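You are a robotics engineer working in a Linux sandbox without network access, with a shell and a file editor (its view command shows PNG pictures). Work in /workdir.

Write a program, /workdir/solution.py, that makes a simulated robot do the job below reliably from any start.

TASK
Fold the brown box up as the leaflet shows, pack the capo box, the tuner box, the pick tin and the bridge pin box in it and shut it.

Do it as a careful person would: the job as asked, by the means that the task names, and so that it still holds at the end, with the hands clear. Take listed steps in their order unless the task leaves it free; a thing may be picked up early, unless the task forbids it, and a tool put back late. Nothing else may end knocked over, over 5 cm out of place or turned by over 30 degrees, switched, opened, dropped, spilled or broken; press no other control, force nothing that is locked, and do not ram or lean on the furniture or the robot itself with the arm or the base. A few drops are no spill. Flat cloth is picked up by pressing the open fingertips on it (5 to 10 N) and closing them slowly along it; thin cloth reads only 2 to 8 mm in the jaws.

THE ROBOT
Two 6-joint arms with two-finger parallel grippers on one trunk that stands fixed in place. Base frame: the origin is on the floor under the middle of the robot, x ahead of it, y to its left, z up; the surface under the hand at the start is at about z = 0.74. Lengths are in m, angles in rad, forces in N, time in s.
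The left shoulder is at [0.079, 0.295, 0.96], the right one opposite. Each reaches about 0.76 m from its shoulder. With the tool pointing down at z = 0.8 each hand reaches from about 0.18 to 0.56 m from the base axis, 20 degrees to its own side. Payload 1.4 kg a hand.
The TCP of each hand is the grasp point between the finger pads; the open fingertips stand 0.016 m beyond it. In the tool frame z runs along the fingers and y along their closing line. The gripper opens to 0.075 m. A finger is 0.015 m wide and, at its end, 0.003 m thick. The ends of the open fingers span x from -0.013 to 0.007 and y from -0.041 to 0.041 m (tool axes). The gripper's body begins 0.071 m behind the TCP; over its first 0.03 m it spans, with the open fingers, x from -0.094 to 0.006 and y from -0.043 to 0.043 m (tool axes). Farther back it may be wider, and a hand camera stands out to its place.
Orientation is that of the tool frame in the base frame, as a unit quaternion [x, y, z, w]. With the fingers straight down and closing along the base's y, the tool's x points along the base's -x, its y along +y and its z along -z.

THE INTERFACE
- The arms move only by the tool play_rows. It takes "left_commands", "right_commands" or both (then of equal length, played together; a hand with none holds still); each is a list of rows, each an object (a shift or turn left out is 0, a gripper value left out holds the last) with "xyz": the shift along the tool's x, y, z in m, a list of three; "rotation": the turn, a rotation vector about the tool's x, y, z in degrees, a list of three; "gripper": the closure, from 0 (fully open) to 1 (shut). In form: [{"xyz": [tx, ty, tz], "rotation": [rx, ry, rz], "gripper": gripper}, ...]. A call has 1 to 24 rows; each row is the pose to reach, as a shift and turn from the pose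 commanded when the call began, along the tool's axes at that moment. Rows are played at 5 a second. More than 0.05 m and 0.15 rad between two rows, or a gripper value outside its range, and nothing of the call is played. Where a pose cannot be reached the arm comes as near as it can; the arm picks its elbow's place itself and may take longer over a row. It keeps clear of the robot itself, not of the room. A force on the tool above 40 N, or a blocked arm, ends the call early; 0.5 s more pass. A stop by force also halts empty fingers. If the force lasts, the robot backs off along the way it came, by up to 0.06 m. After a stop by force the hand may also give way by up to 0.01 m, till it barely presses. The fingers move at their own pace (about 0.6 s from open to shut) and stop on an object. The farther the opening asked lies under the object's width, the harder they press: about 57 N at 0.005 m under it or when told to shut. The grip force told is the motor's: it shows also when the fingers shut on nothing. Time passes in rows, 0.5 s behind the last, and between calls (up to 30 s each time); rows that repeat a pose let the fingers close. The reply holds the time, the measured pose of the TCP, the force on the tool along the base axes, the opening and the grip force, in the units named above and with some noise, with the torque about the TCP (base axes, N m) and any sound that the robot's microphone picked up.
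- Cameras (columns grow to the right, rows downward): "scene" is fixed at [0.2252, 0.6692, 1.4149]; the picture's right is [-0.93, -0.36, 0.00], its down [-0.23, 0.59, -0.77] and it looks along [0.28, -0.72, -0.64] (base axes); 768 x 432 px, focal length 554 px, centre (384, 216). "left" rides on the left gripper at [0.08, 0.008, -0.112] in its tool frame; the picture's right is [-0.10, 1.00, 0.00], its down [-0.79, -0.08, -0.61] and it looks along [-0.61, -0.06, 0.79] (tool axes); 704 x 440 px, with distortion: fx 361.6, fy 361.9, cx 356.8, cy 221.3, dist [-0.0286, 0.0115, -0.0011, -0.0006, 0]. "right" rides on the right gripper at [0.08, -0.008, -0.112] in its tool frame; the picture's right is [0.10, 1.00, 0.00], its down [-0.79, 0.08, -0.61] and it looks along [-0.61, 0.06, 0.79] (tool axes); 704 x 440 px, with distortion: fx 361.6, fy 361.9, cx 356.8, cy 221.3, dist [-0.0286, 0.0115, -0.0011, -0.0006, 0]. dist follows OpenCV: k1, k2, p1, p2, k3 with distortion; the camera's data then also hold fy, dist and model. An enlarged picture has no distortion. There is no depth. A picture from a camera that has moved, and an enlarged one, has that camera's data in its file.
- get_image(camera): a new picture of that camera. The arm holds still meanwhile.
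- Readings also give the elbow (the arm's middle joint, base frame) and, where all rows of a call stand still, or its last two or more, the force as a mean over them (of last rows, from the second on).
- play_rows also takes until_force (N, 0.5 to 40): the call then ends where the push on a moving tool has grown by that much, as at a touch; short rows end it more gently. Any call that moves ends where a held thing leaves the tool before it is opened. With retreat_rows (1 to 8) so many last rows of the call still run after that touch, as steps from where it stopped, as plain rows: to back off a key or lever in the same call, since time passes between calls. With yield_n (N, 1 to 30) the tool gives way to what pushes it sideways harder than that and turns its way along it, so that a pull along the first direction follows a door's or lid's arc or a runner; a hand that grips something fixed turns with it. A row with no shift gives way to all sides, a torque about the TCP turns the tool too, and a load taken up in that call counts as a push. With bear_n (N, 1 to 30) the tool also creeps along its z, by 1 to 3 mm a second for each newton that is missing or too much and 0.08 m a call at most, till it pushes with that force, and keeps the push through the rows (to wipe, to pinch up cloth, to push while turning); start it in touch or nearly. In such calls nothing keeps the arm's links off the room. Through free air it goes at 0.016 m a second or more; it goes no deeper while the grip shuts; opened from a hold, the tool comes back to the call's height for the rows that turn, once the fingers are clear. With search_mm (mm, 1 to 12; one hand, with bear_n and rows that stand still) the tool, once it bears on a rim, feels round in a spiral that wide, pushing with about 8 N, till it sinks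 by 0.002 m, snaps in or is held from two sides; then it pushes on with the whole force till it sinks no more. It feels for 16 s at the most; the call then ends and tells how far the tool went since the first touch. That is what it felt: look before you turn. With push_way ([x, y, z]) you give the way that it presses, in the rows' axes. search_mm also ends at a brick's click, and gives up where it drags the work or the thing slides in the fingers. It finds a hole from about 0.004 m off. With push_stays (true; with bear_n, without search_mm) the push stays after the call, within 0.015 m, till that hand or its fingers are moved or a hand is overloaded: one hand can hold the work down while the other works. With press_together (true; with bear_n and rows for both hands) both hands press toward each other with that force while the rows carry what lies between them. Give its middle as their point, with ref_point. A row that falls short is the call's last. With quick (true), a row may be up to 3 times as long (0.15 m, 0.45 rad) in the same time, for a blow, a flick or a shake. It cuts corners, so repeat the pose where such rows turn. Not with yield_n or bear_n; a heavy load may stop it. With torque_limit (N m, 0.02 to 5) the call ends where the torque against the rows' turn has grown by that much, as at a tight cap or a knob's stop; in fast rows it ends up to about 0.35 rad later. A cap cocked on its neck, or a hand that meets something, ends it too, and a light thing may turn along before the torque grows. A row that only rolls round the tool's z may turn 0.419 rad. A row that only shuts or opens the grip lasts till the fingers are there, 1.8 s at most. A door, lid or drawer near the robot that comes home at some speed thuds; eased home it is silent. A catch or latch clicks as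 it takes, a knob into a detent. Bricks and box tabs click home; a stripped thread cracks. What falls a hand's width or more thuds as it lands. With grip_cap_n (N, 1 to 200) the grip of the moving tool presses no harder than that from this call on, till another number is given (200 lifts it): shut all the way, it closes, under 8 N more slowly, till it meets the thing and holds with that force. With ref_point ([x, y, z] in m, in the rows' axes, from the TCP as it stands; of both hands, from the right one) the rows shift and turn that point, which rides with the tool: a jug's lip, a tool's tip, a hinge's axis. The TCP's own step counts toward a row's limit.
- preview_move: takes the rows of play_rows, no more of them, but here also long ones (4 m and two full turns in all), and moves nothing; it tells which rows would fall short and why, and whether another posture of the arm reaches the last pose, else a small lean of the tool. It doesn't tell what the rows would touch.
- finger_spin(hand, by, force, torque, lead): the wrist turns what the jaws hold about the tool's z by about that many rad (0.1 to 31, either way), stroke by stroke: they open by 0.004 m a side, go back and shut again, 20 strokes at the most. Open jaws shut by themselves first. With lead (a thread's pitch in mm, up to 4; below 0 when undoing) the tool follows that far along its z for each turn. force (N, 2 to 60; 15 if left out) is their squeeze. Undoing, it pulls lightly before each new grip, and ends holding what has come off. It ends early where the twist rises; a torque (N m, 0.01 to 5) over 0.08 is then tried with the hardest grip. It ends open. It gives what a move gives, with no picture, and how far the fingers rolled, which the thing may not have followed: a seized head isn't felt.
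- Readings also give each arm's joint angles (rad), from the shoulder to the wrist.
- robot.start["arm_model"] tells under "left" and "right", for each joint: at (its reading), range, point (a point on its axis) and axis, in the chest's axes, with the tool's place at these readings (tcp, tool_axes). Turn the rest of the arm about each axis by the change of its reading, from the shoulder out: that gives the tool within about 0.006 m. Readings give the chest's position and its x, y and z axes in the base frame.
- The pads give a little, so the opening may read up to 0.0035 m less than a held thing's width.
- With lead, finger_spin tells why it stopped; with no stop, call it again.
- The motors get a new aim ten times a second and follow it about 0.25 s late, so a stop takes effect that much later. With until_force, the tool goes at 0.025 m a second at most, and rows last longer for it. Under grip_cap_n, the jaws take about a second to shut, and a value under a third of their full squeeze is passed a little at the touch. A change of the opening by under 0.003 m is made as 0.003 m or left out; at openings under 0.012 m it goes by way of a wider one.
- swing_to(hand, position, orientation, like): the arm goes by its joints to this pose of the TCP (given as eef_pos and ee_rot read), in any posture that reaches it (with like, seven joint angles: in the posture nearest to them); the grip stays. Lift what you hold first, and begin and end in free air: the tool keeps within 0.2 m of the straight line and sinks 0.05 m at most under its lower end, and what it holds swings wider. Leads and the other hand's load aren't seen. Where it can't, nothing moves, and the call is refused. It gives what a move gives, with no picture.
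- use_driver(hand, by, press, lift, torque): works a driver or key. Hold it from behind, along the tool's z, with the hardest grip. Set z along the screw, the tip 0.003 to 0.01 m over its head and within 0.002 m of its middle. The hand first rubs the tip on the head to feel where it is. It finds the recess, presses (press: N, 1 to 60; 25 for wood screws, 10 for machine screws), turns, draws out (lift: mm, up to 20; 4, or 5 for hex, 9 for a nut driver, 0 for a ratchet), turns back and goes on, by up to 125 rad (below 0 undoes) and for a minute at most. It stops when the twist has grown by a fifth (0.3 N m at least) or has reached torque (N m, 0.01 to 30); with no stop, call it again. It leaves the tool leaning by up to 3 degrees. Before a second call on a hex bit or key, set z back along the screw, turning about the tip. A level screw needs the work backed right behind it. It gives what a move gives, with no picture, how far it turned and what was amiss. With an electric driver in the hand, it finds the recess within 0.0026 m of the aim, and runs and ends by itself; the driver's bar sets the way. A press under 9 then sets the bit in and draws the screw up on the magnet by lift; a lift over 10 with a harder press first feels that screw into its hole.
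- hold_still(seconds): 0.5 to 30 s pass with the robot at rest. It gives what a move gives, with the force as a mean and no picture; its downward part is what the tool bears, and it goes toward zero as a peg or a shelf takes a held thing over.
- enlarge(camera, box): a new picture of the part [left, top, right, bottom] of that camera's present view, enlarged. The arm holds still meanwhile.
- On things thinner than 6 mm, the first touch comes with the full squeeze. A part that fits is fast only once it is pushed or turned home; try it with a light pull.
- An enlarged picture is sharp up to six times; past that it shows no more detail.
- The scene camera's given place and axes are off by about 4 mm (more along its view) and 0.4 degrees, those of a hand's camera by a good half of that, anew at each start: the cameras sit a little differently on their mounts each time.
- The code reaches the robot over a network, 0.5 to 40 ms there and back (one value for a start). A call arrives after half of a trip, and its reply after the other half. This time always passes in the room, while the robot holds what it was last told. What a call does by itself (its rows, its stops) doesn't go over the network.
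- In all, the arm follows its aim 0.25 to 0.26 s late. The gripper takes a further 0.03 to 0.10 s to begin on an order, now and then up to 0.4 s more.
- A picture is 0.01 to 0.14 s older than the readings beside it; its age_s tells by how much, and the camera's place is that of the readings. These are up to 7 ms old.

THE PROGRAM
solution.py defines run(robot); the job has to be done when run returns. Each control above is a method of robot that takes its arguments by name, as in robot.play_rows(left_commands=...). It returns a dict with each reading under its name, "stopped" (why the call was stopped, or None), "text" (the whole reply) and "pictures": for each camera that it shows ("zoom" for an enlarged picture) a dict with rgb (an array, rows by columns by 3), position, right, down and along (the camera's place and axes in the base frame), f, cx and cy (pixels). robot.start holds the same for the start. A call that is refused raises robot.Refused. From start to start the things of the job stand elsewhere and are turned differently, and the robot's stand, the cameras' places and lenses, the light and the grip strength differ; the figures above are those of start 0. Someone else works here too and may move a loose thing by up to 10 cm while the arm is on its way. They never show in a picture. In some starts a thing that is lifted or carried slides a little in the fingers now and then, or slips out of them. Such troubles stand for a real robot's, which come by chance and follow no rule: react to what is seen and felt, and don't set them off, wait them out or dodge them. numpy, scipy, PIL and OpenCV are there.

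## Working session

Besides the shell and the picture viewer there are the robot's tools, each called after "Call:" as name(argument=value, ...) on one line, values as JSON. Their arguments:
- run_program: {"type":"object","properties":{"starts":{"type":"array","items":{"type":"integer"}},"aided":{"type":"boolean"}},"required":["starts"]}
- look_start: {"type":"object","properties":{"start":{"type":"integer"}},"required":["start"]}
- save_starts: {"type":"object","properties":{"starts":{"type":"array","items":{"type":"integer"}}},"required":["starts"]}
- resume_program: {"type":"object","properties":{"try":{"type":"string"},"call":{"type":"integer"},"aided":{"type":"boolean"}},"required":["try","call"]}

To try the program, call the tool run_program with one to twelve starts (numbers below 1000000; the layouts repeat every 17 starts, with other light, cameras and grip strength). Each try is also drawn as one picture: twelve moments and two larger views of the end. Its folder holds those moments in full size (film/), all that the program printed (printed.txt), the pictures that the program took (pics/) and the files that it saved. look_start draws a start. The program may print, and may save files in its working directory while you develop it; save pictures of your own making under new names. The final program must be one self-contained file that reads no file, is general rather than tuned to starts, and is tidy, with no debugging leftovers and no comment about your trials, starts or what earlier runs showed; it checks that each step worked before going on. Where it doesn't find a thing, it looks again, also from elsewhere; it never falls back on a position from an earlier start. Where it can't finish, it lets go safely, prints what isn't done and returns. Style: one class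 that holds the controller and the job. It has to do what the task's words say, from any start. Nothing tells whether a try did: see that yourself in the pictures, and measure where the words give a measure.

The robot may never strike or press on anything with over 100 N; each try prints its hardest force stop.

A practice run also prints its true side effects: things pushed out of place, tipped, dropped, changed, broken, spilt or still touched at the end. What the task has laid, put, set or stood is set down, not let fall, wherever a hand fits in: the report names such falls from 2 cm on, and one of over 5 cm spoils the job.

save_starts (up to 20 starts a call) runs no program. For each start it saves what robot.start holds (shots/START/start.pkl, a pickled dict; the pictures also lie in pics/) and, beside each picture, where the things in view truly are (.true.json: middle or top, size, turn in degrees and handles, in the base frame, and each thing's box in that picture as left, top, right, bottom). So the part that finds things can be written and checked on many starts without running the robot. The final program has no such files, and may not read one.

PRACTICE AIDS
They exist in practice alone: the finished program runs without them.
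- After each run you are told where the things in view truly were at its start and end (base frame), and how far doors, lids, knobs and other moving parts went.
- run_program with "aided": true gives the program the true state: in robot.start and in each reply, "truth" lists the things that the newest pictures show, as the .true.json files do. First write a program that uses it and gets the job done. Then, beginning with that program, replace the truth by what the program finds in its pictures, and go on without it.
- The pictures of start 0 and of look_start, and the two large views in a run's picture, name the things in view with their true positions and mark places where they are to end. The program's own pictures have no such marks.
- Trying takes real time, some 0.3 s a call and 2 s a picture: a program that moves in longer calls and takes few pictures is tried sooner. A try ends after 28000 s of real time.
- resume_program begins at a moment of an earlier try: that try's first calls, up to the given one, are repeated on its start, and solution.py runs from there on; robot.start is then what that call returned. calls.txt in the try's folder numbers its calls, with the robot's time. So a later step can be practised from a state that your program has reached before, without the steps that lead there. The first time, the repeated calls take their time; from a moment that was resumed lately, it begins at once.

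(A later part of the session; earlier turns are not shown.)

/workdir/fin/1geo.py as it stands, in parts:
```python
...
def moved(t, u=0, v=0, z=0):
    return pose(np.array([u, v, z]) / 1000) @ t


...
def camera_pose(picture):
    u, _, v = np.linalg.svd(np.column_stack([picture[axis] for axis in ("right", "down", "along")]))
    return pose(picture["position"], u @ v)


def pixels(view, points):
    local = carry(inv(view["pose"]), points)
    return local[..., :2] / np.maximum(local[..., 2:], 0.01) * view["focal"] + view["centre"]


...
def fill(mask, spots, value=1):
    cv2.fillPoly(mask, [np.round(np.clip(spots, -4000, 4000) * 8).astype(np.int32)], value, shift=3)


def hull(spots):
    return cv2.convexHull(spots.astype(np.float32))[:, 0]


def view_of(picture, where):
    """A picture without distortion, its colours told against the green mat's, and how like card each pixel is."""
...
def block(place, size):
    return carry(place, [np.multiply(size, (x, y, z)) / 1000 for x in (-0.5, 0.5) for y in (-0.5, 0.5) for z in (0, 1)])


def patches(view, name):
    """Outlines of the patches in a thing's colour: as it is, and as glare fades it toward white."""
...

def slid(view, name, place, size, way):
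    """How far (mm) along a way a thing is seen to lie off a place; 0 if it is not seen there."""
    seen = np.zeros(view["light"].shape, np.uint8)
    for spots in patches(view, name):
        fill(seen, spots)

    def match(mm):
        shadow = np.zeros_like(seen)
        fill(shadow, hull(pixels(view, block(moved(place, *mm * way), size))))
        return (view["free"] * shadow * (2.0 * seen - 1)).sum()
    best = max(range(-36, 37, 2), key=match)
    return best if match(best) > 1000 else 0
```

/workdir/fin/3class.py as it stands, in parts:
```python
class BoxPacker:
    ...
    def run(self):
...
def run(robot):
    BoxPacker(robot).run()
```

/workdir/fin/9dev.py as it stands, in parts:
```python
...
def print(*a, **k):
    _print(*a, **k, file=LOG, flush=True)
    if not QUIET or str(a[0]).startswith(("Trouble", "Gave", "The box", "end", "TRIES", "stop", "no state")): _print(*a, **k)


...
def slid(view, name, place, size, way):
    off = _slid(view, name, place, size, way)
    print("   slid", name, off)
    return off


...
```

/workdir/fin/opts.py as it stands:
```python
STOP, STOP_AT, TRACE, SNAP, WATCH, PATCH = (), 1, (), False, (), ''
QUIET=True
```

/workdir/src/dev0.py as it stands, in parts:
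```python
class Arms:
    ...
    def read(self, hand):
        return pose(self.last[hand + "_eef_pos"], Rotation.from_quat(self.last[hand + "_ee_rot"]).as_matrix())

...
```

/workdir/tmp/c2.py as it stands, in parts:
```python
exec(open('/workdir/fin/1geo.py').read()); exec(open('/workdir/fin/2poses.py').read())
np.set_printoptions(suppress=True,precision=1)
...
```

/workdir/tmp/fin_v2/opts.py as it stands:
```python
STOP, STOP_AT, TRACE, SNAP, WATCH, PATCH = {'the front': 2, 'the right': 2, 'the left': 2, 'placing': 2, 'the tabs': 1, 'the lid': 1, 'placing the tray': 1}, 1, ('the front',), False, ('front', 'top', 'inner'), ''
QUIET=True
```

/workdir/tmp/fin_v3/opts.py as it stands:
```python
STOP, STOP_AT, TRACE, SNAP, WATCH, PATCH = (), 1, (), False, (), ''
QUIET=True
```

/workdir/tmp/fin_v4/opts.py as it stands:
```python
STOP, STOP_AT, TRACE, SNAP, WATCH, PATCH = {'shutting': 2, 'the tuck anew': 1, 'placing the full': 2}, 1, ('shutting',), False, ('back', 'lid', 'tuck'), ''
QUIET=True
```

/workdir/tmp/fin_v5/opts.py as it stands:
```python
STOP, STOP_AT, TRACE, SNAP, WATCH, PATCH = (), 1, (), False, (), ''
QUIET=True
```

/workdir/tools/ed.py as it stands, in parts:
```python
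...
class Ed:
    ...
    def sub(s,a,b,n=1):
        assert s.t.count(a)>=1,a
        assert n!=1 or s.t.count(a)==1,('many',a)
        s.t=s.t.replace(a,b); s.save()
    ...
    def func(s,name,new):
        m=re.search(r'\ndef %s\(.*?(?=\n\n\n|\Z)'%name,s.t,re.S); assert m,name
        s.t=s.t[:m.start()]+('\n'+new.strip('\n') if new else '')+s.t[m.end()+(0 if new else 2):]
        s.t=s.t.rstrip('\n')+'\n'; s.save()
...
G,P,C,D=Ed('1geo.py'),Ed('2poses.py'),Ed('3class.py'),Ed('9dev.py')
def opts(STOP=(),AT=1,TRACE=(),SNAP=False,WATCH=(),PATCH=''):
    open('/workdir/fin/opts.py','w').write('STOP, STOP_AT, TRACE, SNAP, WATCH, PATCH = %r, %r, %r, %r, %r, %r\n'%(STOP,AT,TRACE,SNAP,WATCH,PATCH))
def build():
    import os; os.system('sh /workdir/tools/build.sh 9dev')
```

View /workdir/tmp/m.png

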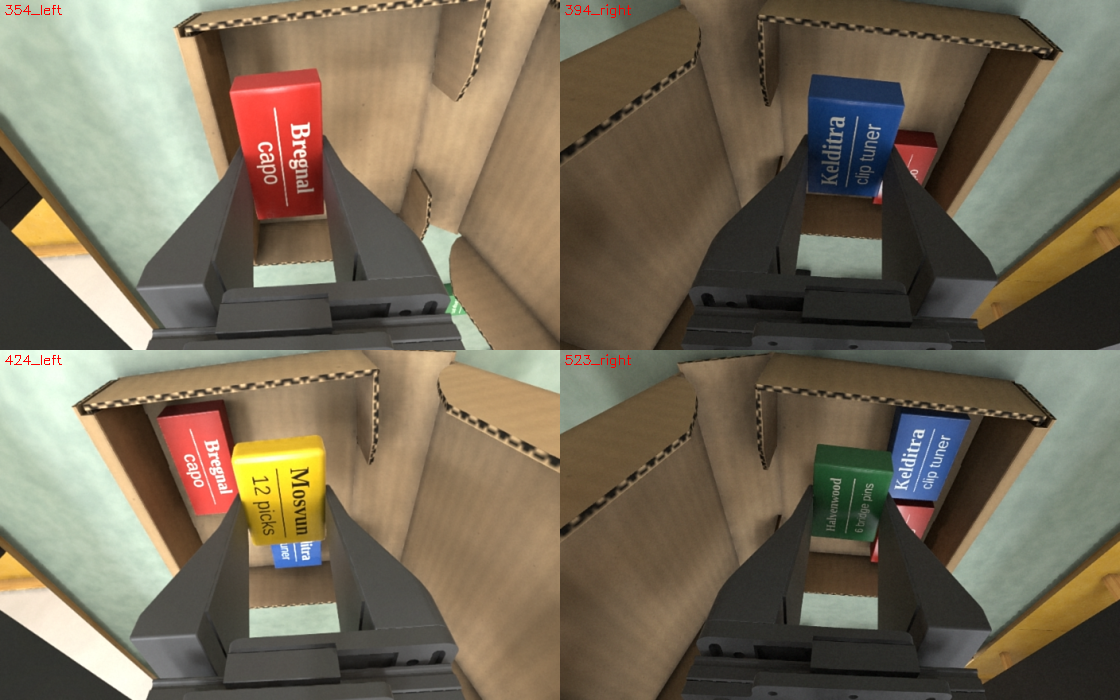

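```bash
cd /workdir && cat > tmp/mk.py <<'E'
import sys, json, cv2, numpy as np
exec(open('/workdir/fin/1geo.py').read())
def load(f):
    p=json.load(open(f[:-4]+'.json')); p['rgb']=cv2.imread(f)[...,::-1]
    return view_of(p, camera_pose(p)), p
out=[]
for f,name in [(a.split(':')[0],a.split(':')[1]) for a in sys.argv[1:]]:
    v,p=load(f)
    im=np.ascontiguousarray(p['rgb'][...,::-1])
    for spots in patches(v,name):
        if cv2.contourArea(spots)>100: cv2.polylines(im,[spots.astype(np.int32)],True,(255,0,255),1)
    g='/workdir/tmp/mk_%d.png'%len(out); cv2.imwrite(g,im); out.append(g)
import subprocess; subprocess.run(['python3','/workdir/tools/mont.py','/workdir/tmp/m.png','2','560']+out)
E
for k in 68 73 89; do n=$(grep -n get_image runs/141_start$k/calls.txt | wc -l); echo $k $n; done
python3 tmp/mk.py "runs/141_start70/pics/424_left.png:pick tin" "runs/141_start70/pics/354_left.png:capo box" "runs/141_start70/pics/394_right.png:tuner box" "runs/141_start70/pics/523_right.png:bridge pin box"
```

```text
68 85
73 88
89 77
```

View /workdir/tmp/m.png

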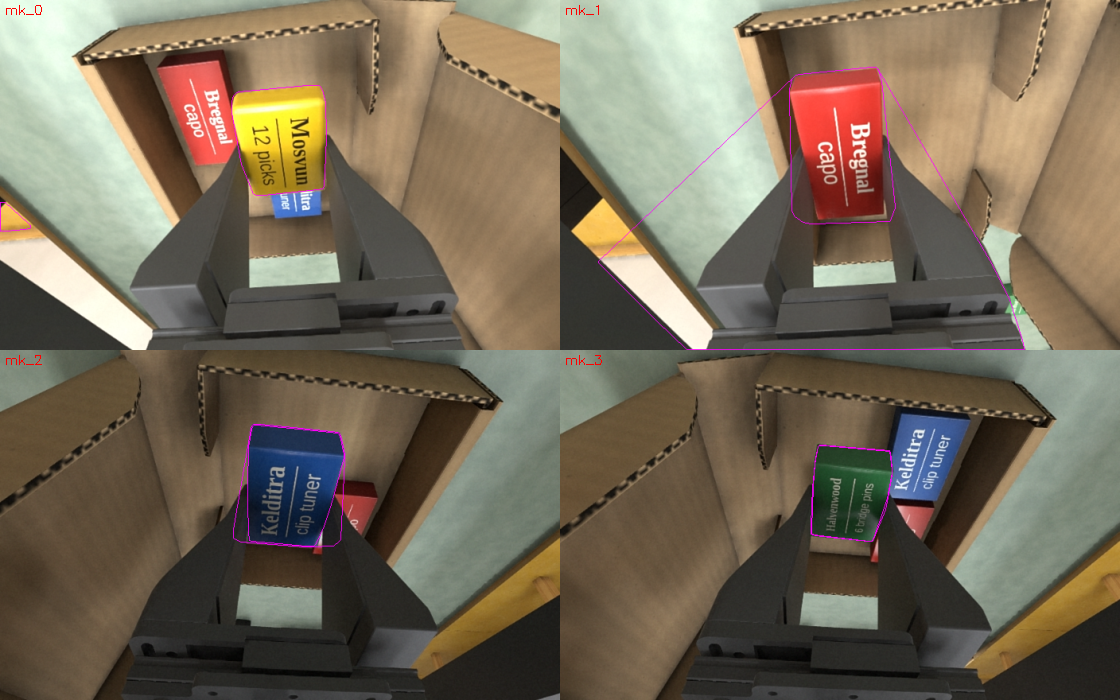

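```bash
cd /workdir && cat > tmp/e.py <<'E'
import sys; sys.path.insert(0,'/workdir/tools')
from ed import *
D.sub('''    print("   slid", name, off)
''','''    print("   slid", name, off)
    pickle.dump((view, name, place, size, way), open("slid_%d.pkl" % len(glob.glob("slid_*")), "wb"))
''')
opts(STOP=["packing the bridge"])
open('/workdir/fin/opts.py','a').write("\nQUIET=False\n")
build()
E
python3 tmp/e.py; cat fin/opts.py
```

```text
STOP, STOP_AT, TRACE, SNAP, WATCH, PATCH = ['packing the bridge'], 1, (), False, (), ''

QUIET=False
```

Call:
resume_program(try="141_start70", call=355, aided=true)

```text
start 70: the program ran to its end; ended at 651 s after 51 calls; force stops 0; side effects: none; picture: runs/142_start70/film.png
truly, at the start (base frame, m): brown box middle [0.346, 0.003, 0.741], turned -83.0 degrees; capo box middle [0.338, 0.235, 0.749], turned -43.0 degrees; brown box inside top [0.348, 0.003, 0.743], turned -83.0 degrees; tuner box middle [0.463, -0.219, 0.749], turned -173.0 degrees; pick tin middle [0.497, 0.214, 0.748], turned -40.0 degrees; bridge pin box middle [0.541, -0.212, 0.748], turned -83.0 degrees; patch plug middle [0.37, -0.521, 0.747], turned -90.0 degrees; patch plug middle [0.37, -0.479, 0.747], turned -90.0 degrees; power plug middle [0.36, -0.567, 0.746], turned -90.0 degrees; patch lead middle [0.252, -0.5, 0.743]; brown box left back ear middle [0.424, 0.122, 0.741], turned to 0.0 degrees (shut 90.0, open 0.0); power plug middle [0.36, -0.609, 0.746], turned -90.0 degrees; power plug middle [0.36, -0.433, 0.746], turned -90.0 degrees; brown box left side middle [0.333, 0.111, 0.741], turned to 0.0 degrees (shut 90.0, open 0.0); power lead middle [0.252, -0.588, 0.743]; fret brush middle [0.442, 0.317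, 0.76], turned -6.0 degrees
truly, at the end (base frame, m): brown box middle [0.384, 0.024, 0.741], turned -90.0 degrees; capo box middle [0.355, 0.058, 0.752], turned -90.0 degrees; brown box inside top [0.385, 0.024, 0.743], turned -90.0 degrees; tuner box middle [0.406, -0.014, 0.752], turned -90.0 degrees; pick tin middle [0.406, 0.035, 0.762], turned -90.0 degrees; bridge pin box middle [0.541, -0.212, 0.748], turned -83.0 degrees; brown box left lid wing middle [0.489, 0.106, 0.837], turned to 88.4 degrees (shut 90.0, open 0.0); brown box left side middle [0.384, 0.111, 0.764], turned to 89.5 degrees (shut 90.0, open 0.0); brown box right lid wing middle [0.488, -0.059, 0.837], turned to 87.8 degrees (shut 90.0, open 0.0); brown box right side middle [0.383, -0.063, 0.764], turned to 89.0 degrees (shut 90.0, open 0.0); brown box right front ear middle [0.318, -0.034, 0.765], turned to 89.6 degrees (shut 90.0, open 0.0); brown box left front ear middle [0.318, 0.082, 0.764], turned to 89.6 degrees (shut 90.0, open 0.0); brown box wall top middle [0.318, 0.024, 0.787], turned to 83.4 degrees (shut 90.0, open 0.0); brown box lid flap middle [0.509, 0.023, 0.907], turned to 50.0 degrees (shut 90.0, open 0.0); brown box left back ear middle [0.452, 0.085, 0.764], turned to 85.1 degrees (shut 90.0, open 0.0); brown box right back ear middle [0.451, -0.038, 0.764], turned to 86.2 degrees (shut 90.0, open 0.0)
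truly, parts that move: brown box left back ear turns from 90 (shut) to 0 (open) degrees: 0 at the start, -74.2 to 166.2 on the way, 85.1 at the end; brown box left side turns from 90 (shut) to 0 (open) degrees: 0 at the start, 0 to 159.6 on the way, 89.5 at the end; brown box right side turns from 90 (shut) to 0 (open) degrees: 0 at the start, 0 to 160.5 on the way, 89 at the end; brown box right front ear turns from 90 (shut) to 0 (open) degrees: -0 at the start, -77.4 to 161.9 on the way, 89.6 at the end; brown box left front ear turns from 90 (shut) to 0 (open) degrees: -0 at the start, -74.2 to 155.8 on the way, 89.6 at the end; brown box right back ear turns from 90 (shut) to 0 (open) degrees: 0 at the start, -74.8 to 169.4 on the way, 86.2 at the end; brown box front wall turns from 90 (shut) to 0 (open) degrees: -0 at the start, -5.3 to 90.7 on the way, 89.4 at the end; brown box left lid wing turns from 90 (shut) to 0 (open) degrees: 0 at the start, 0 to 162.7 on the way, 88.4 at the end
state 141_start70/state_355_588.10.pkl
  look[355] t=591 box 381 31 1 off -3 7 1 top=73(83) back=36 lid=41
== packing the pick tin 
   found left [487. 226. -38.] (55, 40, 16) true [497. 214. 748. -40.   0.]
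   previews 1
   plan width 40 tool z [ 0.09  0.   -1.  ] slot [ 23.  40. -90.] z 3
   slid pick tin -32
   inspect capo box [-29.  33.  90.] True true [-29.  34.  12.  90.   0.]
   inspect tuner box [ 21. -37. -85.] False true [ 22. -38.  12.  90.   0.]
   inspect pick tin [25.  7. 92.] True true [22. 11. 22. 90. 24.]
  look[382] t=624 box 381 32 1 off -3 8 1 top=73(83) back=37 lid=41
== packing the tuner box 
   found right [403. -14. -86.] (62, 40, 18) true [406. -14. 752. -90.   0.]
   previews 1
   plan width 40 tool z [-0.64  0.   -0.77] slot [-26. -37. -90.] z 3
Trouble with packing the tuner box: the tuner box is not where it was
  look[403] t=651 box 380 31 1 off -4 7 1 top=71(83) back=36 lid=41
stop before packing the bridge pin box
end c406 t=651 box 384 24 z741 yaw 0 tilt 0 Lwing=88 Lside=90 Rwing=88 Rside=89 Rfear=90 Lfear=90 top=83 tuck=50 Lbear=85 Rbear=86
TRIES {'packing the tuner box': 2} troubles ('packing the tuner box',)
```

```bash
cd /workdir && cat > tmp/mk2.py <<'E'
import sys, pickle, cv2, numpy as np
exec(open('/workdir/fin/1geo.py').read())
view,name,place,size,way=pickle.load(open(sys.argv[1],'rb'))
im=np.dstack([np.clip(view['light'],0,255).astype(np.uint8)]*3).copy()
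im[view['free']==0]=im[view['free']==0]//2+np.array([60,0,0],np.uint8)
for spots in patches(view,name):
    if cv2.contourArea(spots)>100: cv2.polylines(im,[spots.astype(np.int32)],True,(255,0,255),1)
for mm,c in ((0,(0,255,0)),(-32,(0,0,255))):
    cv2.polylines(im,[hull(pixels(view, block(moved(place, *mm * way), size))).astype(np.int32)],True,c,1)
cv2.imwrite('/workdir/tmp/m.png',im)
print(slid(view,name,place,size,way), view['white'])
E
python3 tmp/mk2.py runs/142_start70/slid_0.pkl
```

```text
-32 (0.08612275123596191+0.1101604774594307j)
```

View /workdir/tmp/m.png

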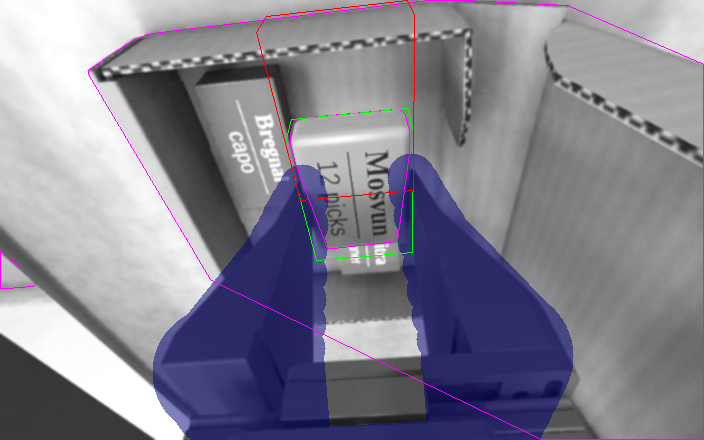

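```bash
cd /workdir && cat > tmp/e.py <<'E'
import sys; sys.path.insert(0,'/workdir/tools')
from ed import *
G.func('slid','''def slid(view, name, place, size, way):
    """How far (mm) along a way a thing is seen to lie off a place; 0 if it is not seen there."""
    def area(spots):
        mask = np.zeros(view["free"].shape, np.uint8)
        fill(mask, spots)
        return mask * view["free"] > 0
    shadows = {mm: area(hull(pixels(view, block(moved(place, *mm * way), size)))) for mm in range(-36, 37, 2)}
    seen = [area(spots) for spots in patches(view, name) if cv2.contourArea(spots) > 2000]
    share, mm = max((((patch & shadow).sum() / (patch | shadow).sum(), mm) for patch in seen for mm, shadow in shadows.items()), default=(0, 0))
    return mm if share > 0.65 else 0
''')
opts()
open('/workdir/fin/opts.py','a').write("\nQUIET=True\n")
build()
E
python3 tmp/e.py; tail -15 fin/1geo.py; cat > tmp/mk3.py <<'E'
import sys, pickle, cv2, numpy as np, time
src=open('/workdir/fin/1geo.py').read().replace('return mm if share > 0.65 else 0','return mm, round(share,2)')
exec(src)
for f in sys.argv[1:]:
    view,name,place,size,way=pickle.load(open(f,'rb'))
    t=time.time()
    print(f.split('runs/')[-1], name, slid(view,name,place,size,way), [slid(view,name,moved(place,*d*way),size,way) for d in (-20,20)], '%.2f'%(time.time()-t))
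E
python3 tmp/mk3.py runs/142_start70/slid_0.pkl
```

```text
            fit = least_squares(errors, (*middle[:2], *angles), x_scale=[0.001] * 2 + [2] * len(angles), method="lm", max_nfev=60)
            best = min(best, (doubt + np.sqrt(np.mean(fit.fun ** 2)), resting(size, *fit.x), size), key=lambda match: match[0])
    return best


def slid(view, name, place, size, way):
    """How far (mm) along a way a thing is seen to lie off a place; 0 if it is not seen there."""
    def area(spots):
        mask = np.zeros(view["free"].shape, np.uint8)
        fill(mask, spots)
        return mask * view["free"] > 0
    shadows = {mm: area(hull(pixels(view, block(moved(place, *mm * way), size)))) for mm in range(-36, 37, 2)}
    seen = [area(spots) for spots in patches(view, name) if cv2.contourArea(spots) > 2000]
    share, mm = max((((patch & shadow).sum() / (patch | shadow).sum(), mm) for patch in seen for mm, shadow in shadows.items()), default=(0, 0))
    return mm if share > 0.65 else 0
142_start70/slid_0.pkl pick tin (0, np.float64(0.89)) [(20, np.float64(0.89)), (-20, np.float64(0.89))] 0.11
```

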